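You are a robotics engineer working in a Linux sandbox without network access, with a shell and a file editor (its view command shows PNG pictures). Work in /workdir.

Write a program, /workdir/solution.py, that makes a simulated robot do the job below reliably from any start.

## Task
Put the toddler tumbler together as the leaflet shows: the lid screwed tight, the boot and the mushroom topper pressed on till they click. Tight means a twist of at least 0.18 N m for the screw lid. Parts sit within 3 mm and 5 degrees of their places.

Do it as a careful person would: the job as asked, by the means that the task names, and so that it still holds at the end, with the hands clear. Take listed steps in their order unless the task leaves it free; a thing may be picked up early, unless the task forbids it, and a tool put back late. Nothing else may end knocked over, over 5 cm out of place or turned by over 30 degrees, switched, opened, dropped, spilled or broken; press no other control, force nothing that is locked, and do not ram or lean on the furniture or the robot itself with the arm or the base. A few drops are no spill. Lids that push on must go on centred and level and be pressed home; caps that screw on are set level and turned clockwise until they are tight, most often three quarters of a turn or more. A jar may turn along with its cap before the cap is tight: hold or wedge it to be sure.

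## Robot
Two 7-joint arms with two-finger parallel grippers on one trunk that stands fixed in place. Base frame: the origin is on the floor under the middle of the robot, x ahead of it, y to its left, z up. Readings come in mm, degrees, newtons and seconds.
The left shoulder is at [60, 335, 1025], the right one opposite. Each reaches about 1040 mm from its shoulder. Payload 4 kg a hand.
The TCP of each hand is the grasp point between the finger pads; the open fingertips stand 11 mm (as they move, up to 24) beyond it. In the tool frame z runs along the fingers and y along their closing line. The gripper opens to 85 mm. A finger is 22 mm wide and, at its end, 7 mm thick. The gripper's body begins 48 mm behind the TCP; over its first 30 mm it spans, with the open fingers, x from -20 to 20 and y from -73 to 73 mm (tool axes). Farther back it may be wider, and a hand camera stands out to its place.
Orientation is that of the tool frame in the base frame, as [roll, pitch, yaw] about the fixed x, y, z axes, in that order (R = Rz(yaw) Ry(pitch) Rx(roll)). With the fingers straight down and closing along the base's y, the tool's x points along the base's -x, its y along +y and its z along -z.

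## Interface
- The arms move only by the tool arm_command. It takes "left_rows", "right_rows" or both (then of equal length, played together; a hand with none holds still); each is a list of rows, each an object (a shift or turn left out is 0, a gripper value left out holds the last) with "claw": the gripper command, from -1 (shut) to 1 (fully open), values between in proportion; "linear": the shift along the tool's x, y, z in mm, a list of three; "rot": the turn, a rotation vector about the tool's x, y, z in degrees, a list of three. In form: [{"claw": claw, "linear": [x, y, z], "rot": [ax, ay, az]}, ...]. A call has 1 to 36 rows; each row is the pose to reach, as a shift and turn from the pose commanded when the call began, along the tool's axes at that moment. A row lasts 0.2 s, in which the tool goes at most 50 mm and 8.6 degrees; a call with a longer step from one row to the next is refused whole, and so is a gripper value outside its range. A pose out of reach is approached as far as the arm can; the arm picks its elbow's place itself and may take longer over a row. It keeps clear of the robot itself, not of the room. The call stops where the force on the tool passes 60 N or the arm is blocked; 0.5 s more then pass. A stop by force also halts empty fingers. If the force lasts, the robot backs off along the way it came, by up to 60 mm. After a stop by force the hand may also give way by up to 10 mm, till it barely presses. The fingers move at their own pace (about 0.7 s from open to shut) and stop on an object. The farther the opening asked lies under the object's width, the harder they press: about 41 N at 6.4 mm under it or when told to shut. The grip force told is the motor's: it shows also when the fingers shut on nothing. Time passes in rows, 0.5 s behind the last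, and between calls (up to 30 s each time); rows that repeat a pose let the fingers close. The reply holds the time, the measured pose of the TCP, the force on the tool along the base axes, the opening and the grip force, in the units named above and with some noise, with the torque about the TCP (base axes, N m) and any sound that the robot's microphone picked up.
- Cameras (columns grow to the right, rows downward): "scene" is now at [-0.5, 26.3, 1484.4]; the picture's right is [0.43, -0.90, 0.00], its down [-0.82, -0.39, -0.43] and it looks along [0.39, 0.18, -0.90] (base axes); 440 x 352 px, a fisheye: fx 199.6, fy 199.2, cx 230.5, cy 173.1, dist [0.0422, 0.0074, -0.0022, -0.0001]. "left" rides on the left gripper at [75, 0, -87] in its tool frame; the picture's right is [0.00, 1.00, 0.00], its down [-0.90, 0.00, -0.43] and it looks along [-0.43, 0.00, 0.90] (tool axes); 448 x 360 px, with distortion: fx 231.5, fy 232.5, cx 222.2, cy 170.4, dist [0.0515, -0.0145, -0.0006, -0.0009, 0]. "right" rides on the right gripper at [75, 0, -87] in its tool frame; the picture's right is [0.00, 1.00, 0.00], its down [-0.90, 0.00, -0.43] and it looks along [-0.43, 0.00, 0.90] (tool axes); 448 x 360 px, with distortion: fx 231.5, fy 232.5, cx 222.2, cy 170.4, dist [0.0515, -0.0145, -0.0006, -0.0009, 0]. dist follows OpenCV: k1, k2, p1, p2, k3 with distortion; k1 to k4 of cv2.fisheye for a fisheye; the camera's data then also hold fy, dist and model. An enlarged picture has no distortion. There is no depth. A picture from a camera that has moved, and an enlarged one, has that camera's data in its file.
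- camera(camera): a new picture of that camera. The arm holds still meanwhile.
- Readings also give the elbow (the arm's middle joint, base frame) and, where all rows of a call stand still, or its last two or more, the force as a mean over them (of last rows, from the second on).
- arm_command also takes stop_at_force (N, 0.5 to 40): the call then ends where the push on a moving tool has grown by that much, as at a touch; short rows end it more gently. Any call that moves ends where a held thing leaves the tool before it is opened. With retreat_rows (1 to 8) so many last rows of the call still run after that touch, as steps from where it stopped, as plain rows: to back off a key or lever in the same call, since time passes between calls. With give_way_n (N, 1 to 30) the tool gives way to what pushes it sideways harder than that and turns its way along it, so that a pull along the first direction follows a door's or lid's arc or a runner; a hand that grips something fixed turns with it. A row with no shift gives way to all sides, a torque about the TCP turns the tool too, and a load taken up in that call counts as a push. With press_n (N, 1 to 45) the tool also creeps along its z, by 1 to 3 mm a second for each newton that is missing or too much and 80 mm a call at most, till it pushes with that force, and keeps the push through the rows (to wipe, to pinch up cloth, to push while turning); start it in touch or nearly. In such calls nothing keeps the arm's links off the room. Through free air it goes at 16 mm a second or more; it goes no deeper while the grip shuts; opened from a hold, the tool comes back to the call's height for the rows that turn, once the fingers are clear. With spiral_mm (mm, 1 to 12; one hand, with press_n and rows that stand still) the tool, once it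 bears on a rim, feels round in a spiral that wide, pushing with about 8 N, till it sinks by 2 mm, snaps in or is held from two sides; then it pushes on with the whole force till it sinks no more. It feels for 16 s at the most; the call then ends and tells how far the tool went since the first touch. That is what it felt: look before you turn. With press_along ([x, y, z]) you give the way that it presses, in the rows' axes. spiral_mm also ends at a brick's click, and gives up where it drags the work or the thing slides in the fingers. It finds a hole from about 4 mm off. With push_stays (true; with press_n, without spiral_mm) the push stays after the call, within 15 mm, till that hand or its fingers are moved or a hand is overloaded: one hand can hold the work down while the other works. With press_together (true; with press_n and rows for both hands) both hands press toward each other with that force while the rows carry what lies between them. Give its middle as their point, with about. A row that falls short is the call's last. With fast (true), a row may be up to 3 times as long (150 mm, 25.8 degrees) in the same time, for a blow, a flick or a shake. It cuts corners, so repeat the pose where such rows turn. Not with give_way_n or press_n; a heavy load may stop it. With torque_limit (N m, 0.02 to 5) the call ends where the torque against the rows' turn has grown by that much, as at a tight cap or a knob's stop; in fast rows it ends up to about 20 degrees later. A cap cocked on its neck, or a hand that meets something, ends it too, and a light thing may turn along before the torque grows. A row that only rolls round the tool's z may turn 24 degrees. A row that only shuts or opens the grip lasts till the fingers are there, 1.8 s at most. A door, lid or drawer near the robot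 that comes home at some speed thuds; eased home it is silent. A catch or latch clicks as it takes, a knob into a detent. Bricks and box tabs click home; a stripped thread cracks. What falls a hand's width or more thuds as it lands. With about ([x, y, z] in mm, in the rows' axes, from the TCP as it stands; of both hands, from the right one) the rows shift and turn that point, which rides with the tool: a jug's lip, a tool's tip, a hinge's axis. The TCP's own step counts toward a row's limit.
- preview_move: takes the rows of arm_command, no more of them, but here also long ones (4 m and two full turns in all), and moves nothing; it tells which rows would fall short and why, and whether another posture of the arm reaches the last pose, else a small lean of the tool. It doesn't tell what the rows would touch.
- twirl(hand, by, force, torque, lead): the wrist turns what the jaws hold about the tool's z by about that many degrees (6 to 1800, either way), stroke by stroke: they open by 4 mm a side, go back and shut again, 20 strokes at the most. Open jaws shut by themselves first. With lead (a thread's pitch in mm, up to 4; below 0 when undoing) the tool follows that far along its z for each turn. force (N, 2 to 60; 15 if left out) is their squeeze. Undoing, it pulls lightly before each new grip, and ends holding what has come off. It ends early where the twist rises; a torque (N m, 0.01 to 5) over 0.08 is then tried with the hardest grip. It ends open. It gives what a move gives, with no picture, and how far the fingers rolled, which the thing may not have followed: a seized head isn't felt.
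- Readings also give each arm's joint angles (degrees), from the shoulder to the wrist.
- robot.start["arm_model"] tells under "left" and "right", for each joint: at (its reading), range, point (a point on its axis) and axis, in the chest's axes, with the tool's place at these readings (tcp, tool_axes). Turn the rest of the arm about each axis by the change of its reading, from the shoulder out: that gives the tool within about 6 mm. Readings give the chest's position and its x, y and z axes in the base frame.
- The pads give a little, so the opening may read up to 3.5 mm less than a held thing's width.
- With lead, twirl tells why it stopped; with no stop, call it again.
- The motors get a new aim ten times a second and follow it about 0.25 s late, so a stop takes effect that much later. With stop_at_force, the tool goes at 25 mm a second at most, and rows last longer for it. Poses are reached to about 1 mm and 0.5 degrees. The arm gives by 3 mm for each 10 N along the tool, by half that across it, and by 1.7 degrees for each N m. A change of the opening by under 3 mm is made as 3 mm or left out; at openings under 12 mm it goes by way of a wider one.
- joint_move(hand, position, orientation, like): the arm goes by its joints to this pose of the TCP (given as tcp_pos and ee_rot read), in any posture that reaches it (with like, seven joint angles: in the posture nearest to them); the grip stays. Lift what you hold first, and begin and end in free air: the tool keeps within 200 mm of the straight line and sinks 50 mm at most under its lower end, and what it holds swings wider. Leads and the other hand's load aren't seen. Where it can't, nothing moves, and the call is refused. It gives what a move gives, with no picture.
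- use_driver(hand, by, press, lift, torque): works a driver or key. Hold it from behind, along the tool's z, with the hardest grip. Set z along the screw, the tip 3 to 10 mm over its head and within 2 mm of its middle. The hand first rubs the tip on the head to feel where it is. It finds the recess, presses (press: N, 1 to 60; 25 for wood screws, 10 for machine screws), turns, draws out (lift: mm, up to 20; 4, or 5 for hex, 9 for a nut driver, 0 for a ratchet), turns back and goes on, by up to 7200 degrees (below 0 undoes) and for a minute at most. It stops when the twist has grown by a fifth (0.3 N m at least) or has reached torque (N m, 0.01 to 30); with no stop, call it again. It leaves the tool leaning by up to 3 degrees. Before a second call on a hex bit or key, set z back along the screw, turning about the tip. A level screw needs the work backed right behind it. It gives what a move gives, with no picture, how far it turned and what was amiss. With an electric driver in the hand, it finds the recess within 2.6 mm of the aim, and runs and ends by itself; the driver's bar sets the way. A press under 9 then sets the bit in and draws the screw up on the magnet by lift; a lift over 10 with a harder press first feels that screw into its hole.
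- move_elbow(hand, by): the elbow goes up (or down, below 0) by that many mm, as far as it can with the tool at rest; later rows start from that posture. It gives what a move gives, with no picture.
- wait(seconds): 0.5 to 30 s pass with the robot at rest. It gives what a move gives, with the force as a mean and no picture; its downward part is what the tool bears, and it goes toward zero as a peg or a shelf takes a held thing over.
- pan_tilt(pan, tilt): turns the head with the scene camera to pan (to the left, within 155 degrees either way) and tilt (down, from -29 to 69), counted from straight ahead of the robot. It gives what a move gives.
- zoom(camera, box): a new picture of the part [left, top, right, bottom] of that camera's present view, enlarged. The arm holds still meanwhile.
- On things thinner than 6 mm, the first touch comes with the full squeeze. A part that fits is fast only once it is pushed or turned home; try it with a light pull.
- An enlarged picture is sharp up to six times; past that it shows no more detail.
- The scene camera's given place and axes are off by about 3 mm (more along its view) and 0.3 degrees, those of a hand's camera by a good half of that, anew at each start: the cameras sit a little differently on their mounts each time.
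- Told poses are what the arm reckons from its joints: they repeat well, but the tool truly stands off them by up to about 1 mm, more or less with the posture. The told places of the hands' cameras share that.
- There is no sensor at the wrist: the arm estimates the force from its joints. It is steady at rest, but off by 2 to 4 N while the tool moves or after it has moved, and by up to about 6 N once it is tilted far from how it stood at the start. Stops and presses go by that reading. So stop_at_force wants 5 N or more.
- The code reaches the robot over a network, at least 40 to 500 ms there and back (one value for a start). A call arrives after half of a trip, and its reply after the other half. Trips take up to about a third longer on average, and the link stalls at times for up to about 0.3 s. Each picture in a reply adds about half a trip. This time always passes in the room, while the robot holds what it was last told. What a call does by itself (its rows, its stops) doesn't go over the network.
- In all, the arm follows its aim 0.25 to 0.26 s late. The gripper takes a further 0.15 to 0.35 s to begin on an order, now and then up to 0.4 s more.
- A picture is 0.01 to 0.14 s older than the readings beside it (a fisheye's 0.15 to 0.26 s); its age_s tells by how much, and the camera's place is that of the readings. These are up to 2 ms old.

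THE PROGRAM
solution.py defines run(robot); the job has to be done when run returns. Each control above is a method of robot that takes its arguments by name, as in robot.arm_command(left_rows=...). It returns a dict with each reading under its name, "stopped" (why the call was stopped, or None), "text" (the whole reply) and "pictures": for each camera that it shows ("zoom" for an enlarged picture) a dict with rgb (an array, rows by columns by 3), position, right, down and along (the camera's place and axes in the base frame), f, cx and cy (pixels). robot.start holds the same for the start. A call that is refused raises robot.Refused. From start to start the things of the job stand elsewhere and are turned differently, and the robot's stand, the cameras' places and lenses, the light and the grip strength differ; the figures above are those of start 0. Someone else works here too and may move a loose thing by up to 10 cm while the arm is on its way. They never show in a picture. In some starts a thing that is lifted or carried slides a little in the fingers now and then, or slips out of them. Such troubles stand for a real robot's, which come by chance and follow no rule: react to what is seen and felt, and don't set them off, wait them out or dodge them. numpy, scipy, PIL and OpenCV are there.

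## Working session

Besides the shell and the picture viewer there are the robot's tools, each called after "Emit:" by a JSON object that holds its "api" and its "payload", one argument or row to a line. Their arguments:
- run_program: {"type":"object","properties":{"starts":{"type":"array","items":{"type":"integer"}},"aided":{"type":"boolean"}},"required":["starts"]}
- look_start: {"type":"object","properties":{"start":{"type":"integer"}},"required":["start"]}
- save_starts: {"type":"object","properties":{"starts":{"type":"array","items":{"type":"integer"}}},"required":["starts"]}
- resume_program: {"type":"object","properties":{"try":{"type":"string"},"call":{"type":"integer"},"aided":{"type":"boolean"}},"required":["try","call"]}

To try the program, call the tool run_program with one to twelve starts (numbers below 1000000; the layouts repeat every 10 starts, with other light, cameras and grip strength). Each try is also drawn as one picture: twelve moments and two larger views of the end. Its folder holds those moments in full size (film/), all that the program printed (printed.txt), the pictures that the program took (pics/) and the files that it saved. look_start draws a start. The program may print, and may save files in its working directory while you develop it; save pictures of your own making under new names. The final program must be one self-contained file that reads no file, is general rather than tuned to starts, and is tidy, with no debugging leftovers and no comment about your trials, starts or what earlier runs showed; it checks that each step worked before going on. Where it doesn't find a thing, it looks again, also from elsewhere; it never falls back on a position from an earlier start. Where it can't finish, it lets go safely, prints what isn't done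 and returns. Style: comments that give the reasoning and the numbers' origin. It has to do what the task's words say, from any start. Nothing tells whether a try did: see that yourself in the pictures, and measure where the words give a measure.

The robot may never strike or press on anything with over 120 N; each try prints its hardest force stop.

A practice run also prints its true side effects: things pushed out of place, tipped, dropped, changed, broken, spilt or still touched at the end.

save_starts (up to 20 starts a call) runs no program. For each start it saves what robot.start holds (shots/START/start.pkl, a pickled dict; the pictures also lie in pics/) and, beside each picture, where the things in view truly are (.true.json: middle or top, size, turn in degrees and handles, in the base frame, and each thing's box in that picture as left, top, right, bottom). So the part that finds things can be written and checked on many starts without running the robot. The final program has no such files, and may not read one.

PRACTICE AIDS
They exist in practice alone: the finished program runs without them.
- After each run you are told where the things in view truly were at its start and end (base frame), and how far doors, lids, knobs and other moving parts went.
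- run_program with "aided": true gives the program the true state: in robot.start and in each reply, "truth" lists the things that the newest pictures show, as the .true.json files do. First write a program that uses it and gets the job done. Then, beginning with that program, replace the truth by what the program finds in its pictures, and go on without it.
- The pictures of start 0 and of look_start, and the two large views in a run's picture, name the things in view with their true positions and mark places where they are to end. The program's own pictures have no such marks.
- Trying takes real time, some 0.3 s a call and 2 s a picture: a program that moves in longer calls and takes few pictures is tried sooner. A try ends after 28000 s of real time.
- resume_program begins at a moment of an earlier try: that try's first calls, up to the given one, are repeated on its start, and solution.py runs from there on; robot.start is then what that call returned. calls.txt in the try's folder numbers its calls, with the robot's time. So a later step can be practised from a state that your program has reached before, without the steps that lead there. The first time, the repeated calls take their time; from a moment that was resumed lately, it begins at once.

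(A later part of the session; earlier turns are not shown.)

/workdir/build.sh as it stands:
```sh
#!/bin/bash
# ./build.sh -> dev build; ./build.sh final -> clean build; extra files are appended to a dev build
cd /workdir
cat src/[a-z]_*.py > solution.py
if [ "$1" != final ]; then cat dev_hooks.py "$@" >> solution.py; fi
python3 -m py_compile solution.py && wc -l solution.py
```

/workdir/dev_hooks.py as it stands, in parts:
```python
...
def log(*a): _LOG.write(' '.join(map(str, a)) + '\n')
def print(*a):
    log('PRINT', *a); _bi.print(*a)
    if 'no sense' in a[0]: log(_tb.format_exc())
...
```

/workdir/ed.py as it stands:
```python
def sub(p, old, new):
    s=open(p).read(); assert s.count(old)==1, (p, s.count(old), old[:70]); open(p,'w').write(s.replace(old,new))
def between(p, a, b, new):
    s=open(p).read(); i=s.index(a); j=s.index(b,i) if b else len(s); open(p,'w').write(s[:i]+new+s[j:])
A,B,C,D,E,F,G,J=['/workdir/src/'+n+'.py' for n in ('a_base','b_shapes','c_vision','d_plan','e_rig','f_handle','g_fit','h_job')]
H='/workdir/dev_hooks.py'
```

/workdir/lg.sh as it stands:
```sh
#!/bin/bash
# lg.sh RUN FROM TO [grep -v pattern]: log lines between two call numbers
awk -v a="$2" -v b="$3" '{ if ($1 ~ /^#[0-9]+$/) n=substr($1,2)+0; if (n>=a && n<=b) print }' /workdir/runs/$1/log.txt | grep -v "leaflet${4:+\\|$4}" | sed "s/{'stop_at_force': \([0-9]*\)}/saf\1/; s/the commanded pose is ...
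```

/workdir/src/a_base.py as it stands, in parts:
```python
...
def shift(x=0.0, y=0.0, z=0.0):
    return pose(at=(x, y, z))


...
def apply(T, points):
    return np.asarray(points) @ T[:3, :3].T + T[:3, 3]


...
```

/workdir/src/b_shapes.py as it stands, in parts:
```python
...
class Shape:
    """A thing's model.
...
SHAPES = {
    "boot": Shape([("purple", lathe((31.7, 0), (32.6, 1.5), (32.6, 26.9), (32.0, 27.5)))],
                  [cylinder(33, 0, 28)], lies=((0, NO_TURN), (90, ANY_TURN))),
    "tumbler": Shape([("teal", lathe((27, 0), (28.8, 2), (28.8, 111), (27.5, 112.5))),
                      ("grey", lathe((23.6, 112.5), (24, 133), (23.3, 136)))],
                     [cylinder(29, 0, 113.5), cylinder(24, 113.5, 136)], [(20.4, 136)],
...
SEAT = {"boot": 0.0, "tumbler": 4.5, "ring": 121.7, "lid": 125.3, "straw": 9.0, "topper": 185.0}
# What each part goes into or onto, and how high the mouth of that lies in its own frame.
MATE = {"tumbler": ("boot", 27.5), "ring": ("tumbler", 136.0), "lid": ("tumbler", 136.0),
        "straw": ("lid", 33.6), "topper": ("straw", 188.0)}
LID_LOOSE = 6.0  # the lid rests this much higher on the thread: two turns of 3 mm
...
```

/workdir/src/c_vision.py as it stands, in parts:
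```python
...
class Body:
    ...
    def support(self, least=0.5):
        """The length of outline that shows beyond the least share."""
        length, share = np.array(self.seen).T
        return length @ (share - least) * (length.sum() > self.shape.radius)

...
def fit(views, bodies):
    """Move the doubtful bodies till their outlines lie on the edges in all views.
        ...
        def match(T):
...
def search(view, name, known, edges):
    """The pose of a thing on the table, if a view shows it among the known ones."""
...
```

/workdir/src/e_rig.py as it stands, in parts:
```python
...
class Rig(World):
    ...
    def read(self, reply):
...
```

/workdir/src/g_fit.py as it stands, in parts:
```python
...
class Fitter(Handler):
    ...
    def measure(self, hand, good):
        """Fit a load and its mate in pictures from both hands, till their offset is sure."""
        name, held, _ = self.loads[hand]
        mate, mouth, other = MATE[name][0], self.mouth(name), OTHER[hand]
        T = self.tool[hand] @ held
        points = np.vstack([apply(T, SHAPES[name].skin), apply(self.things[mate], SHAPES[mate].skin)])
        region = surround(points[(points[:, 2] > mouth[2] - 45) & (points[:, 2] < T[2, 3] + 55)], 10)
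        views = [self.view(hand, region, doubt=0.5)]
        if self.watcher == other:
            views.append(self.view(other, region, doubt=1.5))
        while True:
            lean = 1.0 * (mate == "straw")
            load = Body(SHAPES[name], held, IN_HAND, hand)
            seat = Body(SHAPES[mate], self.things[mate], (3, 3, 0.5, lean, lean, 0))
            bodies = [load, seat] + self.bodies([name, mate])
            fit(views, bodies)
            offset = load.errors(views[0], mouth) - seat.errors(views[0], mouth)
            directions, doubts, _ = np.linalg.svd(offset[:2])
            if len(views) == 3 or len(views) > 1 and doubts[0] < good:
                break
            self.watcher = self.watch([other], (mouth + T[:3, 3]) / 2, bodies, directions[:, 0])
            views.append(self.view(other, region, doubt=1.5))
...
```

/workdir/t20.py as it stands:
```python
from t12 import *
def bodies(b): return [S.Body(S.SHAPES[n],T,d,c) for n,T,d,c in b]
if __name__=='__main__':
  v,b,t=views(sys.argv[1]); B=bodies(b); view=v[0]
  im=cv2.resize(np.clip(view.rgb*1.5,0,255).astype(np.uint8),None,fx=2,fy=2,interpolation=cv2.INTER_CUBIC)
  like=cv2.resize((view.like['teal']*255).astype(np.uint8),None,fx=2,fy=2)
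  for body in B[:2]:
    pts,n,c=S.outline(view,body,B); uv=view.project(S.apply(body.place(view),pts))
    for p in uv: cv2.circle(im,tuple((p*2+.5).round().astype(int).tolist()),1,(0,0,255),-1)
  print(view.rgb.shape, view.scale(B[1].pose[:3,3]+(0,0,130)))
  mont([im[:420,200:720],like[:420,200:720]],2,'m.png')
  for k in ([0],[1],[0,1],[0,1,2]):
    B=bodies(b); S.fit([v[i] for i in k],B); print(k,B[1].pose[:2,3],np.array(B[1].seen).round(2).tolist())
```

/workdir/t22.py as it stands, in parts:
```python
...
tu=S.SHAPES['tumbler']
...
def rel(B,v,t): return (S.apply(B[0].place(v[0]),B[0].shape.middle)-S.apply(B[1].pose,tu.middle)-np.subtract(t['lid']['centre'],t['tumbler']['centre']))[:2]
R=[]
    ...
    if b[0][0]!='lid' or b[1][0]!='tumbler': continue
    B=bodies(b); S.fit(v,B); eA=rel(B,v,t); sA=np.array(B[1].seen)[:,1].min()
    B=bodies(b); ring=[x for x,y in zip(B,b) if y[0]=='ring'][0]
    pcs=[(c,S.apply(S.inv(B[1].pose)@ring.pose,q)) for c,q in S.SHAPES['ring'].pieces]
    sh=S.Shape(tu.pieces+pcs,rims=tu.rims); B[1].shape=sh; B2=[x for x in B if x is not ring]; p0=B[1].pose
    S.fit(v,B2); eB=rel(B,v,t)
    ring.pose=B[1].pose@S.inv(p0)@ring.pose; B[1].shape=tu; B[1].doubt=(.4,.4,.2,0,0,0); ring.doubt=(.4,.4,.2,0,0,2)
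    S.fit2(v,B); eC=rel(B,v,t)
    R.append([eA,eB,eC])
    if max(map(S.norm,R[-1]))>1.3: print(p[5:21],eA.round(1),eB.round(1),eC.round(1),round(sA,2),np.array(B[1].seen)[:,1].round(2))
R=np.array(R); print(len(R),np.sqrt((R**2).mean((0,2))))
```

```bash
cd /workdir && python3 - <<'EOF'
s=open('t22.py').read()
a=s.index("    B=bodies(b); S.fit(v,B); eA"); b=s.index("    R.append")
s=s[:a]+'''    B=bodies(b); ring=[x for x,y in zip(B,b) if y[0]=='ring'][0]
    ring.doubt=(3,3,.5,0,0,2); B[1].doubt=None; p0=ring.pose; S.fit(v,B); B[1].pose=S.shift(*(ring.pose-p0)[:2,3])@B[1].pose; eA=rel(B,v,t); sA=ring.support()
    out=[]
    for yaw in (0,2):
        B=bodies(b); ring=[x for x,y in zip(B,b) if y[0]=='ring'][0]
        pcs=[(c,S.apply(S.inv(B[1].pose)@ring.pose,q)) for c,q in S.SHAPES['ring'].pieces]
        sh=S.Shape(tu.pieces+pcs[:24 if not yaw else None],rims=tu.rims); B[1].shape=sh; B[1].doubt=(3,3,.5,0,0,yaw)
        if not yaw: ring.shape=S.Shape(S.SHAPES['ring'].pieces[24:])
        S.fit(v,[x for x in B if x is not ring or not yaw]); out.append(rel(B,v,t))
    eB,eC=out
'''+s[b:]
open('t23.py','w').write(s)
EOF
python3 t23.py 29 > /tmp/a.txt & python3 t23.py '3[01]' | tail -8; wait; tail -6 /tmp/a.txt
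```

```text
031_start20/v016 [ 0.5 -1.5] [ 0.5 -1.6] [ 0.3 -1.2] 247.61 [0.78 0.55]
031_start22/v020 [ 0.9 -1.1] [ 0.7 -0.9] [ 0.9 -0.8] 292.02 [0.7  0.77]
031_start23/v016 [-1.2  1.3] [-0.8  1.3] [-1.1  1.3] 275.04 [0.7 0.7]
031_start26/v015 [0.2 1.3] [0.2 1.3] [0.2 1.3] 337.79 [0.71 0.82]
37 [0.58 0.55 0.56]
029_start23/v014 [0.1 1.1] [0.1 1.3] [0.1 1.2] 329.92 [0.72 0.65]
029_start29/v018 [0.4 0.9] [-0.2  1.5] [0.4 0.8] 260.42 [0.6 0.8]
029_start29/v019 [0.4 1. ] [0.  1.8] [0.5 1. ] 248.72 [0.64 0.78]
029_start29/v021 [0.6 1.3] [-0.1  1.9] [0.6 1.3] 246.05 [0.61 0.78]
029_start29/v022 [0.7 1.1] [0.1 1.7] [0.7 1.1] 268.81 [0.59 0.83]
24 [0.58 0.69 0.59]
```

```bash
cd /workdir && python3 - <<'EOF'
from ed import *
sub(B,'''# What each part goes into or onto, and how high the mouth of that lies in its own frame.
MATE = {"tumbler": ("boot", 27.5), "ring": ("tumbler", 136.0), "lid": ("tumbler", 136.0),
''','''# What each part is lined up with, and how high the mouth lies in the frame of that. The lid goes
# by the ring, which is within 0.8 mm of the neck's axis and shows far better than the shiny neck.
MATE = {"tumbler": ("boot", 27.5), "ring": ("tumbler", 136.0), "lid": ("ring", 18.8),
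''')
sub(G,'''        points = np.vstack([apply(T, SHAPES[name].skin), apply(self.things[mate], SHAPES[mate].skin)])
''','''        below = apply(self.things[mate], SHAPES[mate].skin)
        points = np.vstack([apply(T, SHAPES[name].skin), below[norm((below - mouth)[:, :2], axis=1) < 38]])
''')
sub(G,'''            lean = 1.0 * (mate == "straw")
''','''            lean, spin = 1.0 * (mate == "straw"), 2.0 * (mate == "ring")
''')
sub(G,'''(3, 3, 0.5, lean, lean, 0))''','''(3, 3, 0.5, lean, lean, spin))''')
EOF
cat cfg.py dev_drop.py
```

```text
DROP = dict(boot=.7, tumbler=.4, ring=.5, lid=.6, straw=.6, topper=.8); DROP_WHEN = [0, 0, 1, 1, 1, 2, 3]; DROP_SPEED = 20; DROP_SEED = 0

# ---- staged drops (dev only)
_D = {'rng': None, 'plan': {}, 'legs': 0}
def _drop(self, hand):
    load = self.loads[hand]; rng = _D['rng']; a = rng.uniform(0, 6.28)
    v = self.tool[hand][:3, :3].T @ np.array([np.cos(a), np.sin(a), 0.3]) * rng.uniform(0, DROP_SPEED)
    log('      !! DROP', load.name, (self.tool[hand] @ load.pose)[:3, 3].round().tolist())
    claw = min((load.opening + 14) / 42.5 - 1, 1)
    self.rows(hand, [{'claw': claw, 'linear': (v * max(i - 1, 0)).tolist()} for i in range(1, 5)])
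def _due(self, hand):
    if _D['rng'] is None:
        _D['rng'] = np.random.default_rng(int(abs(self.mount['left'][0, 3] * 1000) + abs(self.offset['left'][0]) * 1e5) + DROP_SEED)
        _D['plan'] = {n: int(_D['rng'].choice(DROP_WHEN)) for n in PARTS if _D['rng'].random() < DROP.get(n, 0)}
        log('DROPS', _D['plan'])
    if hand in self.loads and self.loads[hand].name in _D['plan']:
        n = self.loads[hand].name; _D['plan'][n] -= 1
        if _D['plan'][n] < 0:
            del _D['plan'][n]; _drop(self, hand)
_swing = Rig.swing_to
def swing_to(self, hand, T, q, halvings=3):
    if hand in self.loads and halvings == 3:
        _due(self, hand)
        half = (self.joints[hand] + q) / 2
        if self.loads[hand].name in _D['plan'] and _D['plan'][self.loads[hand].name] == 0:
            _swing(self, hand, self.arms[hand].forward(half)[2][0], half, 2)
        _due(self, hand)
    return _swing(self, hand, T, q, halvings)
Rig.swing_to = swing_to
_measure = Job.measure
def measure(self, hand, good):
    _due(self, hand); return _measure(self, hand, good)
Job.measure = measure
```

```bash
cd /workdir && echo 'DROP = dict(boot=.6, tumbler=.35, ring=.4, lid=.5, straw=.6, topper=.7); DROP_WHEN = [0, 0, 1, 1, 1, 2, 3]; DROP_SPEED = 20; DROP_SEED = 1' > cfg.py && ./build.sh cfg.py dev_drop.py
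```

```text
2214 solution.py
```

Emit:
{"api": "run_program", "payload": {
  "starts": [30,31,32,33,34,35,36,37],
  "aided": true
}}

```text
start 30: the program ran to its end; ended at 784 s after 408 calls; force stops 0; side effects: none; picture: runs/032_start30/film.png
truly, at the start (base frame, mm): silicone boot middle [676.0, 23.0, 754.0], turned 41.0 degrees; handle ring middle [708.0, 514.0, 757.0], turned -19.0 degrees; drinking straw middle [634.0, -86.0, 840.0], turned -112.0 degrees; toddler tumbler middle [669.0, 337.0, 769.0], turned 132.0 degrees; screw lid middle [658.0, 124.0, 757.0], turned -112.0 degrees; mushroom topper middle [763.0, 92.0, 753.0], turned -12.0 degrees; straw holder middle [634.0, -86.0, 763.0], turned -112.0 degrees
truly, at the end (base frame, mm): silicone boot middle [579.0, 61.0, 754.0], turned 30.0 degrees; handle ring middle [579.0, 61.0, 826.0], turned -23.0 degrees; drinking straw middle [579.0, 61.0, 842.0], turned -40.0 degrees; toddler tumbler middle [579.0, 61.0, 812.0], turned 135.0 degrees; screw lid middle [579.0, 61.0, 881.0], turned 177.0 degrees; mushroom topper middle [579.0, 61.0, 938.0], turned -41.0 degrees; wooden stand middle [636.0, 432.0, 784.0], turned -61.0 degrees
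Setback: the boot slipped out of the fingers.
Setback: the lid slipped out of the fingers.
Setback: the lid had to be laid down afresh.
Setback: the lid had to be laid down afresh.
Setback: the straw slipped out of the fingers.
Setback: the topper slipped out of the fingers.
The tumbler is put together.

start 31: the program ran to its end; ended at 731 s after 361 calls; force stops 0; side effects: none; picture: runs/032_start31/film.png
truly, at the start (base frame, mm): silicone boot middle [569.0, 174.0, 754.0], turned 10.0 degrees; handle ring middle [627.0, 337.0, 757.0], turned -22.0 degrees; drinking straw middle [810.0, -143.0, 840.0], turned -56.0 degrees; toddler tumbler middle [730.0, 199.0, 769.0], turned -136.0 degrees; screw lid middle [676.0, 58.0, 757.0], turned -58.0 degrees; mushroom topper middle [577.0, 36.0, 753.0], turned -118.0 degrees; wooden stand middle [690.0, 420.0, 784.0], turned -90.0 degrees
truly, at the end (base frame, mm): silicone boot middle [583.0, -59.0, 754.0], turned -40.0 degrees; handle ring middle [583.0, -59.0, 826.0], turned -162.0 degrees; drinking straw middle [583.0, -59.0, 842.0], turned -23.0 degrees; toddler tumbler middle [583.0, -59.0, 812.0], turned 60.0 degrees; screw lid middle [583.0, -59.0, 881.0], turned -84.0 degrees; mushroom topper middle [583.0, -59.0, 938.0], turned -116.0 degrees
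Setback: the tumbler slipped out of the fingers.
Setback: the lid slipped out of the fingers.
Setback: the straw slipped out of the fingers.
Setback: the topper slipped out of the fingers.
The tumbler is put together.

start 32: the program ran to its end; ended at 1038 s after 487 calls; force stops 0; side effects: none; picture: runs/032_start32/film.png
truly, at the start (base frame, mm): silicone boot middle [565.0, 39.0, 754.0], turned 55.0 degrees; handle ring middle [781.0, 54.0, 757.0], turned 80.0 degrees; drinking straw middle [631.0, -103.0, 840.0], turned -113.0 degrees; toddler tumbler middle [692.0, 210.0, 769.0], turned 174.0 degrees; screw lid middle [714.0, -191.0, 757.0], turned -82.0 degrees; mushroom topper middle [716.0, -107.0, 753.0], turned 72.0 degrees; straw holder middle [631.0, -103.0, 763.0], turned -113.0 degrees; wooden stand middle [690.0, 370.0, 784.0], turned -90.0 degrees
truly, at the end (base frame, mm): silicone boot middle [651.0, 25.0, 754.0], turned 53.0 degrees; handle ring middle [651.0, 25.0, 826.0], turned 118.0 degrees; drinking straw middle [652.0, 25.0, 842.0], turned -95.0 degrees; toddler tumbler middle [651.0, 25.0, 812.0], turned 71.0 degrees; screw lid middle [651.0, 25.0, 881.0], turned -77.0 degrees; mushroom topper middle [652.0, 25.0, 938.0], turned -8.0 degrees
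Setback: the tumbler slipped out of the fingers.
Setback: the boot slipped out of the fingers.
Setback: the boot was moved at the last moment.
Setback: the ring slipped out of the fingers.
Setback: the straw slipped out of the fingers.
Setback: the straw had to be laid down afresh.
Setback: the topper slipped out of the fingers.
Setback: the topper has shifted in the fingers.
Setback: the topper had to be laid down afresh.
The tumbler is put together.

start 33: the program ran to its end; ended at 524 s after 288 calls; force stops 0; side effects: none; picture: runs/032_start33/film.png
truly, at the start (base frame, mm): silicone boot middle [572.0, 46.0, 754.0], turned -37.0 degrees; handle ring middle [764.0, 201.0, 757.0], turned 91.0 degrees; drinking straw middle [602.0, -64.0, 840.0], turned -53.0 degrees; toddler tumbler middle [680.0, 225.0, 769.0], turned -87.0 degrees; screw lid middle [806.0, 25.0, 757.0], turned -90.0 degrees; mushroom topper middle [695.0, 58.0, 753.0], turned 120.0 degrees; straw holder middle [601.0, -64.0, 763.0], turned -53.0 degrees
truly, at the end (base frame, mm): silicone boot middle [570.0, 46.0, 754.0], turned -39.0 degrees; handle ring middle [570.0, 47.0, 826.0], turned -163.0 degrees; drinking straw middle [627.0, -73.0, 790.0], turned -155.0 degrees; toddler tumbler middle [570.0, 46.0, 812.0], turned 85.0 degrees; screw lid middle [570.0, 46.0, 881.0], turned 128.0 degrees; mushroom topper middle [695.0, 58.0, 753.0], turned 120.0 degrees
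Setback: the lid slipped out of the fingers.
Setback: the straw slipped out of the fingers.
Setback: the straw is no longer where it was.
Setback: the straw is no longer where it was.
Setback: the straw is no longer where it was.
Setback: the straw is no longer where it was.
Setback: the straw is no longer where it was.
Setback: the straw is no longer where it was.
Setback: the straw is no longer where it was.
Not done: straw, topper.

start 34: the program ran to its end; ended at 833 s after 377 calls; force stops 0; side effects: tc cup on the floor; picture: runs/032_start34/film.png
truly, at the start (base frame, mm): silicone boot middle [643.0, 6.0, 754.0], turned 7.0 degrees; handle ring middle [597.0, 313.0, 757.0], turned 111.0 degrees; drinking straw middle [715.0, -118.0, 840.0], turned -60.0 degrees; toddler tumbler middle [612.0, 161.0, 769.0], turned -64.0 degrees; screw lid middle [617.0, -146.0, 757.0], turned -109.0 degrees; mushroom topper middle [754.0, 27.0, 753.0], turned 85.0 degrees; wooden stand middle [586.0, 308.0, 784.0], turned -117.0 degrees; straw holder middle [715.0, -118.0, 763.0], turned -60.0 degrees
truly, at the end (base frame, mm): silicone boot middle [596.0, 1.0, 754.0], turned 15.0 degrees; handle ring middle [597.0, 313.0, 757.0], turned 111.0 degrees; drinking straw middle [715.0, -118.0, 840.0], turned -60.0 degrees; toddler tumbler middle [336.0, 22.0, 29.0], turned 75.0 degrees; screw lid middle [617.0, -146.0, 757.0], turned -109.0 degrees; mushroom topper middle [754.0, 27.0, 753.0], turned 85.0 degrees; wooden stand middle [586.0, 308.0, 784.0], turned -117.0 degrees
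Setback: the boot slipped out of the fingers.
Setback: the tumbler slipped out of the fingers.
Setback: the tumbler isn't on the cup.
Setback: the tumbler isn't on the cup.
Setback: the tumbler isn't on the cup.
Setback: the tumbler isn't on the cup.
Setback: the tumbler isn't on the cup.
Setback: the tumbler isn't on the cup.
Setback: the tumbler isn't on the cup.
Not done: tumbler, ring, lid, straw, topper.

start 35: the program ran to its end; ended at 895 s after 357 calls; force stops 0; side effects: tc cup on the floor; picture: runs/032_start35/film.png
truly, at the start (base frame, mm): silicone boot middle [593.0, -51.0, 754.0], turned -89.0 degrees; handle ring middle [555.0, 283.0, 757.0], turned -146.0 degrees; drinking straw middle [700.0, -189.0, 840.0], turned -83.0 degrees; toddler tumbler middle [709.0, 286.0, 769.0], turned 76.0 degrees; screw lid middle [646.0, 60.0, 757.0], turned 110.0 degrees; mushroom topper middle [750.0, 53.0, 753.0], turned 45.0 degrees; straw holder middle [700.0, -189.0, 763.0], turned -83.0 degrees
truly, at the end (base frame, mm): silicone boot middle [593.0, -51.0, 754.0], turned -89.0 degrees; handle ring middle [555.0, 283.0, 757.0], turned -146.0 degrees; drinking straw middle [700.0, -189.0, 840.0], turned -83.0 degrees; toddler tumbler middle [486.0, -94.0, 29.0], turned 127.0 degrees; screw lid middle [646.0, 60.0, 757.0], turned 110.0 degrees; mushroom topper middle [750.0, 53.0, 753.0], turned 45.0 degrees
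Setback: the tumbler slipped out of the fingers.
Setback: the tumbler isn't on the cup.
Setback: the tumbler isn't on the cup.
Setback: the tumbler isn't on the cup.
Setback: the tumbler isn't on the cup.
Setback: the tumbler isn't on the cup.
Setback: the tumbler isn't on the cup.
Setback: the tumbler isn't on the cup.
Not done: tumbler, ring, lid, straw, topper.

start 36: the program ran to its end; ended at 738 s after 405 calls; force stops 0; side effects: none; picture: runs/032_start36/film.png
truly, at the start (base frame, mm): silicone boot middle [600.0, 43.0, 754.0], turned 97.0 degrees; handle ring middle [647.0, 340.0, 757.0], turned -169.0 degrees; drinking straw middle [626.0, -154.0, 840.0], turned -89.0 degrees; toddler tumbler middle [688.0, -57.0, 769.0], turned 4.0 degrees; screw lid middle [838.0, 174.0, 757.0], turned 3.0 degrees; mushroom topper middle [680.0, 222.0, 753.0], turned -131.0 degrees; straw holder middle [626.0, -154.0, 763.0], turned -89.0 degrees; wooden stand middle [597.0, 434.0, 784.0], turned -113.0 degrees
truly, at the end (base frame, mm): silicone boot middle [595.0, 36.0, 754.0], turned 95.0 degrees; handle ring middle [595.0, 36.0, 826.0], turned 158.0 degrees; drinking straw middle [595.0, 36.0, 842.0], turned -119.0 degrees; toddler tumbler middle [595.0, 36.0, 812.0], turned 69.0 degrees; screw lid middle [595.0, 36.0, 881.0], turned -37.0 degrees; mushroom topper middle [596.0, 36.0, 937.0], turned 4.0 degrees; wooden stand middle [597.0, 434.0, 784.0], turned -113.0 degrees
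Setback: the tumbler slipped out of the fingers.
Setback: the tumbler slipped out of the fingers.
Setback: the tumbler slipped out of the fingers.
Setback: the tumbler slipped out of the fingers.
Setback: the tumbler slipped out of the fingers.
Setback: the straw slipped out of the fingers.
Setback: the topper slipped out of the fingers.
The tumbler is put together.

start 37: the program ran to its end; ended at 705 s after 372 calls; force stops 0; side effects: none; picture: runs/032_start37/film.png
truly, at the start (base frame, mm): silicone boot middle [606.0, 10.0, 754.0], turned 113.0 degrees; handle ring middle [590.0, 311.0, 757.0], turned -146.0 degrees; drinking straw middle [734.0, -103.0, 840.0], turned -94.0 degrees; toddler tumbler middle [727.0, 29.0, 769.0], turned -121.0 degrees; screw lid middle [562.0, 109.0, 757.0], turned 93.0 degrees; mushroom topper middle [690.0, 159.0, 753.0], turned -47.0 degrees; straw holder middle [734.0, -102.0, 763.0], turned -94.0 degrees; wooden stand middle [690.0, 420.0, 784.0], turned -90.0 degrees; leaflet middle [911.0, 114.0, 873.0], turned -92.0 degrees
truly, at the end (base frame, mm): silicone boot middle [605.0, 10.0, 754.0], turned 112.0 degrees; handle ring middle [605.0, 10.0, 826.0], turned -158.0 degrees; drinking straw middle [709.0, -51.0, 744.0], turned 72.0 degrees; toddler tumbler middle [605.0, 10.0, 812.0], turned 149.0 degrees; screw lid middle [605.0, 10.0, 881.0], turned 40.0 degrees; mushroom topper middle [690.0, 159.0, 753.0], turned -47.0 degrees
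Setback: the ring slipped out of the fingers.
Setback: the lid slipped out of the fingers.
Setback: the lid had to be laid down afresh.
Setback: the straw slipped out of the fingers.
Setback: neither hand can get at the straw.
Setback: neither hand can get at the straw.
Setback: neither hand can get at the straw.
Setback: neither hand can get at the straw.
Setback: neither hand can get at the straw.
Setback: neither hand can get at the straw.
Setback: neither hand can get at the straw.
Not done: straw, topper.
```

```bash
cd /workdir && for s in 34 35 36; do echo == $s; grep -E "DROP|!! moved tumb|PRINT|plan |>take|tumbler mid" runs/032_start$s/log.txt | cut -c1-210 | head -$([ $s = 36 ] && echo 30 || echo 14) | grep -v "isn't on"; done
```

```text
== 34
    >plan boot 40 t=11.5 #12
    plan right tool z [ 0.32  0.12 -0.94] in part: z [ 0.32  0.12 -0.94] x [-0.88 -0.32 -0.34] at [-3.16 -1.15 27.23] lift 45.0 open 83.0 q [ 21.  46. -21.  84.  34.  36. 142.]
    >take boot t=21.1 #15
DROPS {'boot': 0, 'tumbler': 2, 'straw': 1, 'topper': 2}
      !! DROP boot [642.0, 5.0, 785.0]
PRINT Setback: the boot slipped out of the fingers.
    >plan boot 40 t=36.2 #29
    plan right tool z [ 0.32  0.12 -0.94] in part: z [ 0.32  0.12 -0.94] x [-0.88 -0.32 -0.34] at [-3.16 -1.15 27.23] lift 45.0 open 83.0 q [ 21.  47. -21.  83.  34.  36. 143.]
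    >take boot t=48.6 #32
  >plan tumbler 64.99999992287803 t=72.0 #46
    plan right tool z [-0.01  0.46 -0.89] in part: z [ 0.19 -0.89 -0.42] x [-0.09  0.41 -0.91] at [-1.04  4.9  82.33] lift 45.0 open 76.0 q [ 28.  57.  -0.  59. -30.  55. 106.]
    v5 tumbler mid [611.88 160.36 768.8 ] tilt 90.0 moved [0. 0. 0.] rot [ 0. -0. -0.] seen [[0, 0]] TRUE [612.0, 161.0, 769.0] tilt 90 yaw -64.0
  >take tumbler t=80.7 #49
    v6 tumbler mid [611.65 160.36 767.81] tilt 90.2 moved [-0.23  0.   -0.99] rot [ 0.13  0.12 -0.4 ] seen [[192.84, 0.86]] TRUE [612.0, 161.0, 769.0] tilt 90 yaw -64.0
== 35
  >plan tumbler 64.9999999168499 t=13.8 #15
    plan left tool z [-0.11 -0.41 -0.91] in part: z [ 0.   -0.91 -0.42] x [-0.    0.42 -0.91] at [-0.    5.01 82.33] lift 45.0 open 76.0 q [-11.  69.   0.  31. -23.  91. 117.]
    v1 tumbler mid [708.71 285.31 768.8 ] tilt 90.0 moved [0. 0. 0.] rot [0. 0. 0.] seen [[0, 0]] TRUE [709.0, 286.0, 769.0] tilt 90 yaw 76.0
  >take tumbler t=27.4 #18
    v2 tumbler mid [708.33 285.69 768.  ] tilt 90.1 moved [-0.38  0.38 -0.8 ] rot [-0.05  0.05  0.03] seen [[188.41, 0.85]] TRUE [709.0, 286.0, 769.0] tilt 90 yaw 76.0
DROPS {'boot': 0, 'tumbler': 3, 'lid': 0}
      !! DROP tumbler [723.0, -14.0, 878.0]
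      !! moved tumbler [662.0, 18.0, 884.0] -> [454.0, -63.0, 753.0] 112
PRINT Setback: the tumbler slipped out of the fingers.
      !! moved tumbler [454.0, -63.0, 753.0] -> [486.0, -94.0, 29.0] 90
    v3 tumbler mid [572.56 -47.22 822.25] tilt 19.6 moved [ 0.97  3.85 -2.15] rot [-3.44  0.68 -0.  ] seen [[381.3, 0.11], [0.0, 0.0]] TRUE [486.0, -94.0, 29.0] tilt 90 yaw 127.0
    v4 tumbler mid [571.58 -52.07 823.03] tilt 20.5 moved [ 0.   -0.85 -1.37] rot [ 0.76 -0.5   0.  ] seen [[0.0, 0.0], [387.25, 0.13]] TRUE [486.0, -94.0, 29.0] tilt 90 yaw 127.0
== 36
  >plan tumbler 64.99999996880285 t=9.3 #14
    plan right tool z [-0.2   0.39 -0.9 ] in part: z [ 0.4  -0.9  -0.17] x [ 0.07 -0.16  0.98] at [-2.21  4.97 75.96] lift 45.0 open 76.0 q [ 10.  75.  -0.  18. -25.  95.  -5.]
    v1 tumbler mid [688.79 -58.04 768.8 ] tilt 90.0 moved [0. 0. 0.] rot [-0. -0. -0.] seen [[0, 0]] TRUE [688.0, -57.0, 769.0] tilt 90 yaw 4.0
  >take tumbler t=26.7 #19
    v2 tumbler mid [688.32 -57.73 768.34] tilt 89.3 moved [-0.47  0.31 -0.46] rot [ 0.18 -0.68 -0.42] seen [[235.36, 0.84]] TRUE [688.0, -57.0, 769.0] tilt 90 yaw 4.0
DROPS {'boot': 1, 'tumbler': 1, 'straw': 0, 'topper': 0}
      !! DROP tumbler [658.0, -97.0, 844.0]
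      !! moved tumbler [724.0, -95.0, 852.0] -> [721.0, 20.0, 769.0] 90
PRINT Setback: the tumbler slipped out of the fingers.
      !! moved tumbler [721.0, 20.0, 769.0] -> [723.0, 67.0, 769.0] 90
  >plan tumbler 64.99999999282716 t=48.5 #32
    plan left tool z [-0.01 -0.41 -0.91] in part: z [-0.41 -0.91 -0.  ] x [-0. -0.  1.] at [  2.25   5.05 100.  ] lift 45.0 open 76.0 q [  0.  75. -47.  27.  22.  79. -16.]
    v3 tumbler mid [723.26  69.35 768.8 ] tilt 90.0 moved [0. 0. 0.] rot [0. 0. 0.] seen [[0, 0]] TRUE [723.0, 67.0, 769.0] tilt 90 yaw -92.0
  >take tumbler t=63.4 #37
    v4 tumbler mid [723.29  69.52 769.58] tilt 89.8 moved [0.03 0.17 0.78] rot [ 0.09 -0.16 -0.53] seen [[346.24, 0.86]] TRUE [723.0, 67.0, 769.0] tilt 90 yaw -92.0
      !! moved tumbler [760.0, 86.0, 933.0] -> [686.0, 85.0, 812.0] 11
PRINT Setback: the tumbler slipped out of the fingers.
      !! moved tumbler [686.0, 85.0, 812.0] -> [716.0, 148.0, 769.0] 90
  >plan tumbler 64.99999997005318 t=91.8 #51
    plan left tool z [ 0.13 -0.24 -0.96] in part: z [-0.2  -0.96 -0.17] x [-0.04 -0.17  0.98] at [ 1.13  5.32 75.96] lift 45.0 open 76.0 q [ -1.  54. -18.  64.   3.  54. -79.]
    v5 tumbler mid [715.24 150.11 768.8 ] tilt 90.0 moved [0. 0. 0.] rot [-0.  0.  0.] seen [[0, 0]] TRUE [716.0, 148.0, 769.0] tilt 90 yaw 159.0
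  >take tumbler t=100.0 #54
    v6 tumbler mid [715.31 149.77 768.59] tilt 89.2 moved [ 0.07 -0.34 -0.21] rot [ 0.73 -0.36  0.19] seen [[228.35, 0.84]] TRUE [716.0, 148.0, 769.0] tilt 90 yaw 159.0
      !! moved tumbler [715.0, 148.0, 769.0] -> [762.0, 126.0, 769.0] 90
PRINT Setback: the tumbler slipped out of the fingers.
  >plan tumbler 64.99999996210454 t=119.0 #67
    plan left tool z [ 0.03 -0.46 -0.89] in part: z [-0.19 -0.89 -0.42] x [ 0.09  0.41 -0.91] at [ 1.04  4.9  82.33] lift 45.0 open 76.0 q [ -3.  70. -16.  33. -13.  76. 114.]
    v7 tumbler mid [766.53 125.05 768.8 ] tilt 90.0 moved [0. 0. 0.] rot [ 0. -0. -0.] seen [[0, 0]] TRUE [766.0, 124.0, 769.0] tilt 90 yaw -21.0
  >take tumbler t=139.5 #73
    v8 tumbler mid [766.19 124.86 768.06] tilt 90.1 moved [-0.33 -0.19 -0.74] rot [-0.1   0.02  0.49] seen [[192.74, 0.94]] TRUE [766.0, 124.0, 769.0] tilt 90 yaw -21.0
```

```bash
cd /workdir && W=200 ./lg.sh 032_start36 37 47 'zoom|^ *v' | head -16;  W=200 ./lg.sh 032_start36 55 61 'zoom|^ *v';  W=200 ./lg.sh 032_start36 74 80 'zoom|^ *v'; grep -E "slid|!! moved tumb|PRINT|plan " runs/032_start36/log.txt | cut -c1-170 | sed -n 14,28p
```

```text
#38 64.6 arm_c l claw76 p[755.9,96.5,842.2] F[0.0,-0.1,0.6] T-0.08/0.06 op76.4/0.2 
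#39 66.8 arm_c l x8 saf9 p[755.5,84.4,805.8] F[1.0,-1.1,1.8] T-0.06/0.05 op76.4/0.1 
>last_look left tumbler t=66.8 #39
v4 tumbler mid [723.29 69.52 769.58] tilt 89.8 moved [0.03 0.17 0.78] rot [ 0.09 -0.16 -0.53] seen [[346.24,0.86]] TRUE [723.0,67.0,769.0] tilt 90 yaw -92.0
#41 69.4 arm_c l x9 saf9 p[756.1,71.4,775.0] F[0.2,-0.6,1.5] T-0.03/0.06 op76.4/0.1 
#42 71.3 arm_c l claw0 p[755.8,71.6,774.5] F[-1.1,0.2,3.1] T-0.06/0.06 op57.5/50.4 
#43 72.7 arm_c l x4 p[755.7,72.0,819.4] F[-0.1,-0.6,-0.1] T-0.2/0.06 op57.5/50.3 
>insert tumbler t=72.7 #43
>carry left 64.99999999282716 t=72.7 #43
#44 77.0 joint l dev1 p[826.6,96.2,875.0] F[-0.6,0.0,0.6] T-0.07/0.09 op57.5/50.6 
#45 79.9 joint l dev5 p[768.5,77.8,964.0] F[0.7,-0.6,2.5] T0.2/-0.01 op57.5/50.4 
!! moved tumbler [760.0,86.0,933.0] -> [686.0,85.0,812.0] 11
#46 83.2 joint l dev15 p[665.0,49.6,905.1] F[0.7,-2.2,4.9] T0.17/0.0 op30.0/1.8 stopped (left hand): the held thing left the tool; one
<step cpu 4.6
PRINT Setback: the tumbler slipped out of the fingers.
!! moved tumbler [686.0,85.0,812.0] -> [716.0,148.0,769.0] 90
#55 101.2 arm_c l claw76 p[707.3,175.4,846.4] F[0.8,-0.4,0.8] T-0.1/-0.07 op76.4/0.1 
#56 103.3 arm_c l x8 saf9 p[712.6,165.8,808.1] F[1.3,0.3,1.3] T0.07/-0.05 op76.4/0.1 
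>last_look left tumbler t=103.3 #56
v6 tumbler mid [715.31 149.77 768.59] tilt 89.2 moved [ 0.07 -0.34 -0.21] rot [ 0.73 -0.36 0.19] seen [[228.35,0.84]] TRUE [716.0,148.0,769.0] tilt 90 yaw 159.0
#58 106.0 arm_c l x9 saf9 p[716.8,157.7,773.9] F[0.7,-0.4,1.8] T0.08/-0.05 op76.4/0.0 
#59 108.6 arm_c l claw0 p[717.1,157.4,774.4] F[-0.8,-1.1,5.6] T0.08/-0.07 op57.5/50.8 
!! moved tumbler [715.0,148.0,769.0] -> [762.0,126.0,769.0] 90
#60 110.4 arm_c l x4 p[717.0,157.5,818.2] F[0.8,0.1,0.8] T-0.04/-0.05 op3.2/0.1 STOP4 the held thing left the tool; one
#61 112.7 arm_c l claw76 p[717.0,157.5,819.2] F[-0.1,-0.2,0.7] T-0.1/-0.06 op76.0/0.0 
#74 140.6 arm_c l claw76 p[767.1,175.5,840.4] F[-0.6,-1.4,1.4] T0.14/-0.08 op76.0/0.1 
#75 143.0 arm_c l x9 saf9 p[769.7,154.9,804.0] F[0.0,-1.4,0.4] T0.03/-0.05 op76.0/0.0 
>last_look left tumbler t=143.0 #75
v8 tumbler mid [766.19 124.86 768.06] tilt 90.1 moved [-0.33 -0.19 -0.74] rot [-0.1 0.02 0.49] seen [[192.74,0.94]] TRUE [766.0,124.0,769.0] tilt 90 yaw -21.0
#77 145.6 arm_c l x9 saf9 p[770.8,138.1,774.9] F[0.4,-1.0,2.1] T-0.11/0.0 op76.0/0.1 
#78 147.7 arm_c l claw0 p[770.8,138.5,774.8] F[-0.6,-2.0,1.7] T0.06/0.0 op57.5/50.3 
#79 149.1 arm_c l x4 p[770.8,138.8,819.4] F[0.9,-1.9,-1.0] T-0.21/0.0 op57.5/49.6 
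>insert tumbler t=149.1 #79
>carry left 64.99999996210454 t=149.1 #79
!! moved tumbler [767.0,124.0,814.0] -> [673.0,118.0,769.0] 90
#80 153.2 joint l dev2 p[680.1,78.3,857.5] F[1.2,-1.6,0.7] T-0.21/-0.09 op41.6/1.5 stopped (left hand): the held thing left the tool; one
<step cpu 3.4
PRINT Setback: the tumbler slipped out of the fingers.
!! moved tumbler [673.0,118.0,769.0] -> [741.0,170.0,769.0] 90
!! moved topper [680.0,222.0,753.0] -> [680.0,229.0,753.0] 0
PRINT Setback: the tumbler slipped out of the fingers.
  >plan tumbler 64.99999996210454 t=119.0 #67
    plan left tool z [ 0.03 -0.46 -0.89] in part: z [-0.19 -0.89 -0.42] x [ 0.09  0.41 -0.91] at [ 1.04  4.9  82.33] lift 45.0 open 76.0 q [ -3.  70. -16.  33. -13.  76. 
      !! moved tumbler [767.0, 124.0, 814.0] -> [673.0, 118.0, 769.0] 90
PRINT Setback: the tumbler slipped out of the fingers.
      !! moved tumbler [673.0, 118.0, 769.0] -> [741.0, 170.0, 769.0] 90
  >plan tumbler 64.99999988938964 t=159.3 #85
    plan left tool z [ 0.26 -0.34 -0.91] in part: z [ 0.   -0.91 -0.42] x [ 0.   -0.42  0.91] at [-0.    5.01 82.33] lift 45.0 open 76.0 q [ 21.  53.  38.  77. 117. -58. 
      !! moved tumbler [743.0, 171.0, 769.0] -> [751.0, 178.0, 769.0] 90
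PRINT Setback: the tumbler slipped out of the fingers.
  >plan tumbler 64.9999999558313 t=193.0 #103
    plan left tool z [ 0.4  -0.23 -0.89] in part: z [-0.19 -0.89 -0.42] x [ 0.09  0.41 -0.91] at [ 1.04  4.9  82.33] lift 45.0 open 76.0 q [  5.  45.  -0.  87. -26.  25. 
  >plan ring 59.91650756218894 t=285.5 #150
    plan left tool z [-0.08  0.44 -0.89] in part: z [-0.   -0.64 -0.77] x [ 1. -0. -0.] at [-43.5    9.31  11.09] lift 45.0 open 26.2 q [ 27.  55.  18.  64.  10.  75. -29
  >plan ring 59.91650756218894 t=295.3 #153
```

```bash
cd /workdir && cat > t24.py <<'EOF'
import glob,re,sys
for f in sorted(sum([glob.glob(f'runs/{r}_*/log.txt') for r in sys.argv[1:]],[])):
    out=[];cur=None;staged=False;force=0
    for l in open(f):
        m=re.match(r' *>take (\w+)',l)
        if m: cur=m[1]; out.append(cur[:3]); staged=False
        m=re.search(r'claw0 .* op5\d\.\d/([\d.]+)',l)
        if m and not force: force=m[1]
        if '!! DROP' in l: staged=True
        if 'slid' in l and out: out[-1]+='~'
        if 'slipped' in l: out[-1]+='d' if staged else '!!'
    print(f[5:16].replace('_start','/'),force,' '.join(out))
EOF
python3 t24.py 028 029 030 031 032
```

```text
028/0/ 40.1 boo tum rin lid str top
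028/4/ 39.6 boo tum rin lid str top
028/6/ 36.4 tum!! tum rin lid~~ str top
028/9/ 38.8 tum tum rin lid~ str top
029/20 48.3 boo tum rin~ lid str top
029/21 50.0 tum!! tum rin~ lid~ str top
029/22 39.4 tum rin lid str top
029/23 35.3 tum rin lid str top
029/24 42.9 boo tum rin lid str top
029/25 37.2 tum~ rin~ lid str top
029/26 37.0 tum rin lid str top
029/27 34.2 tum rin lid str top
029/28 40.1 tum rin~ lid str top
029/29 41.5 tum tum~ rin lid str top!! top!!
030/30 41.9 boo tum rin lid str topd top top
030/31 47.9 tum rin lid strd topd top top top top
030/32 53.9 tum rin lidd lid strd str str topd top top
030/33 48.2 tum~ rind topd top lidd lid~~!! lid lid lid
030/35 36.2 tumd tum rin lid str topd top top
030/37 50.7 tumd top
031/20 48.5 boo tum rin~~ lid str top
031/21 50.1 tum rin lid str top!! top
031/22 39.5 tum rin lid str top
031/23 36.1 tum rin lid str top
031/24 42.5 boo tum rin lid str top!! top
031/25 37.7 tum rin~ lid str top
031/26 37.0 tum rin lid str top
031/27 35.3 tum rin lid str top
031/28 39.7 tum rin lid!! lid str top
031/29 41.3 tum tum rin~ lid~ str top
032/30 41.3 bood boo tum rin lidd lid lid lid strd str topd top
032/31 48.0 tumd boo tum rin lidd lid strd str topd top
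032/32 53.6 tumd bood boo tum rind rin lid strd str str topd top top top
032/33 48.6 tum rin~ lidd lid strd
032/34 44.2 bood boo tumd
032/35 36.2 tumd
032/36 50.1 tumd tum!! tum!! tum!! tum!! tum rin lid strd str topd top
032/37 50.3 tum rind rin~ lidd lid lid strd
```

```bash
cd /workdir && for s in 33 37; do sed -n '/DROP straw/,$p' runs/032_start$s/log.txt | grep -v "^ *#" | cut -c1-260 | head -16; done; ls runs/032_start33/*.jpg | tail -3; ls runs/032_start33/film runs/032_start37/ | head -30 | tr '\n' ' '
```

```text
      !! DROP straw [583.0, 19.0, 917.0]
      !! moved straw [584.0, 19.0, 1011.0] -> [627.0, -73.0, 790.0] 89
<step cpu 3.7
PRINT Setback: the straw slipped out of the fingers.
>step straw t=405.5 #223
 >survey t=405.5 #223
    leaflet [981, 135, 873] | stand [688, 416, 784] e[-2, -4, 0] | holder [603, -64, 763] e[1, 0, 0] | boot [570, 46, 754] e[0, 0, 0] | topper [693, 57, 753] e[-2, -1, 0] | tumbler [570, 46, 812] e[0, 0, 0] | ring [570, 46, 825] e[0, -1, -1] | lid [570, 46, 88
 >fetch straw 190.22758947781995 t=405.5 #226
  >plan straw 190.22758947781995 t=405.5 #226
    plan left tool z [ 0.4  -0.85 -0.34] in part: z [-0.14  0.31 -0.94] x [-0.39  0.85  0.34] at [ 25.72 -55.89 339.04] lift 75.0 open 26.0 q [-22.  58.   0. 118. -92.  70.  -4.]
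  >look_closely left straw t=416.9 #229
    v24 straw mid [602.67 -63.83 840.  ] tilt 0.0 moved [0. 0. 0.] rot [0. 0. 0.] seen [[0, 0]] TRUE [627.0, -73.0, 790.0] tilt 90 yaw -155.0
PRINT Setback: the straw is no longer where it was.
>step straw t=423.8 #232
 >survey t=423.8 #232
    leaflet [981, 135, 873] | stand [688, 416, 784] e[-2, -4, 0] | holder [603, -64, 763] e[1, 0, 0] | boot [570, 46, 754] e[0, 0, 0] | topper [693, 57, 753] e[-2, -1, 0] | tumbler [570, 46, 812] e[0, 0, 0] | ring [570, 46, 825] e[0, -1, -1] | lid [570, 46, 88
      !! DROP straw [675.0, -38.0, 882.0]
      !! moved straw [675.0, -37.0, 975.0] -> [750.0, -52.0, 799.0] 53
<step cpu 3.6
PRINT Setback: the straw slipped out of the fingers.
      !! moved straw [750.0, -52.0, 799.0] -> [709.0, -51.0, 744.0] 90
>step straw t=576.1 #304
 >survey t=576.1 #304
    leaflet [870, 115, 873] | stand [695, 418, 784] e[5, -2, 0] | holder [735, -102, 763] e[1, 0, 0] | boot [604, 10, 754] e[-1, 0, 0] | topper [693, 157, 753] e[3, -2, 0] | tumbler [604, 10, 813] e[-1, 0, 1] | ring [604, 10, 826] e[-1, 0, 0] | lid [604, 10, 8
 >fetch straw 190.50203656809356 t=576.1 #307
  >plan straw 190.50203656809356 t=576.1 #307
    NO PLAN
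  >watch t=576.1 #307
  >look_closely right straw t=581.7 #308
    v34 straw mid [709.9  -52.01 744.  ] tilt 90.0 moved [0. 0. 0.] rot [ 0. -0.  0.] seen [[0, 0]] TRUE [709.0, -51.0, 744.0] tilt 90 yaw 72.0
  >plan straw 190.50203656809356 t=581.7 #309
    NO PLAN
runs/032_start33/v028_look.jpg
runs/032_start33/v029_look.jpg
runs/032_start33/v030_look.jpg
runs/032_start33/film: 00_0s.png 01_20s.png 02_43s.png 03_69s.png 04_95s.png 05_125s.png 06_174s.png 07_222s.png 08_278s.png 09_348s.png 10_435s.png 11_524s.png  runs/032_start37/: calls.txt film film.png log.txt pics printed.txt solution.py state_100.pkl state_11.pkl state_112.pkl state_130.pkl state_143.pkl state_146.pkl state_173.pkl state_187.pkl 
```

```bash
cd /workdir && ls runs/032_start33/pics | tail -12 | tr '\n' ' '; python3 - <<'EOF'
import cv2,glob
a=sorted(glob.glob('/workdir/runs/032_start33/pics/*zoom*.png'))
import numpy as np
ims=[cv2.imread(f) for f in (a[-3],)]+[cv2.imread('/workdir/runs/032_start33/v030_look.jpg'),cv2.imread('/workdir/runs/032_start37/v034_look.jpg')]
cv2.imwrite('/workdir/m.png',np.hstack([cv2.resize(i,(448,360)) for i in ims]))
EOF
```

```text
315_zoom.json 315_zoom.png 319_zoom.json 319_zoom.png 323_zoom.json 323_zoom.png 324_zoom.json 324_zoom.png 325_zoom.json 325_zoom.png 329_zoom.json 329_zoom.png 
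```

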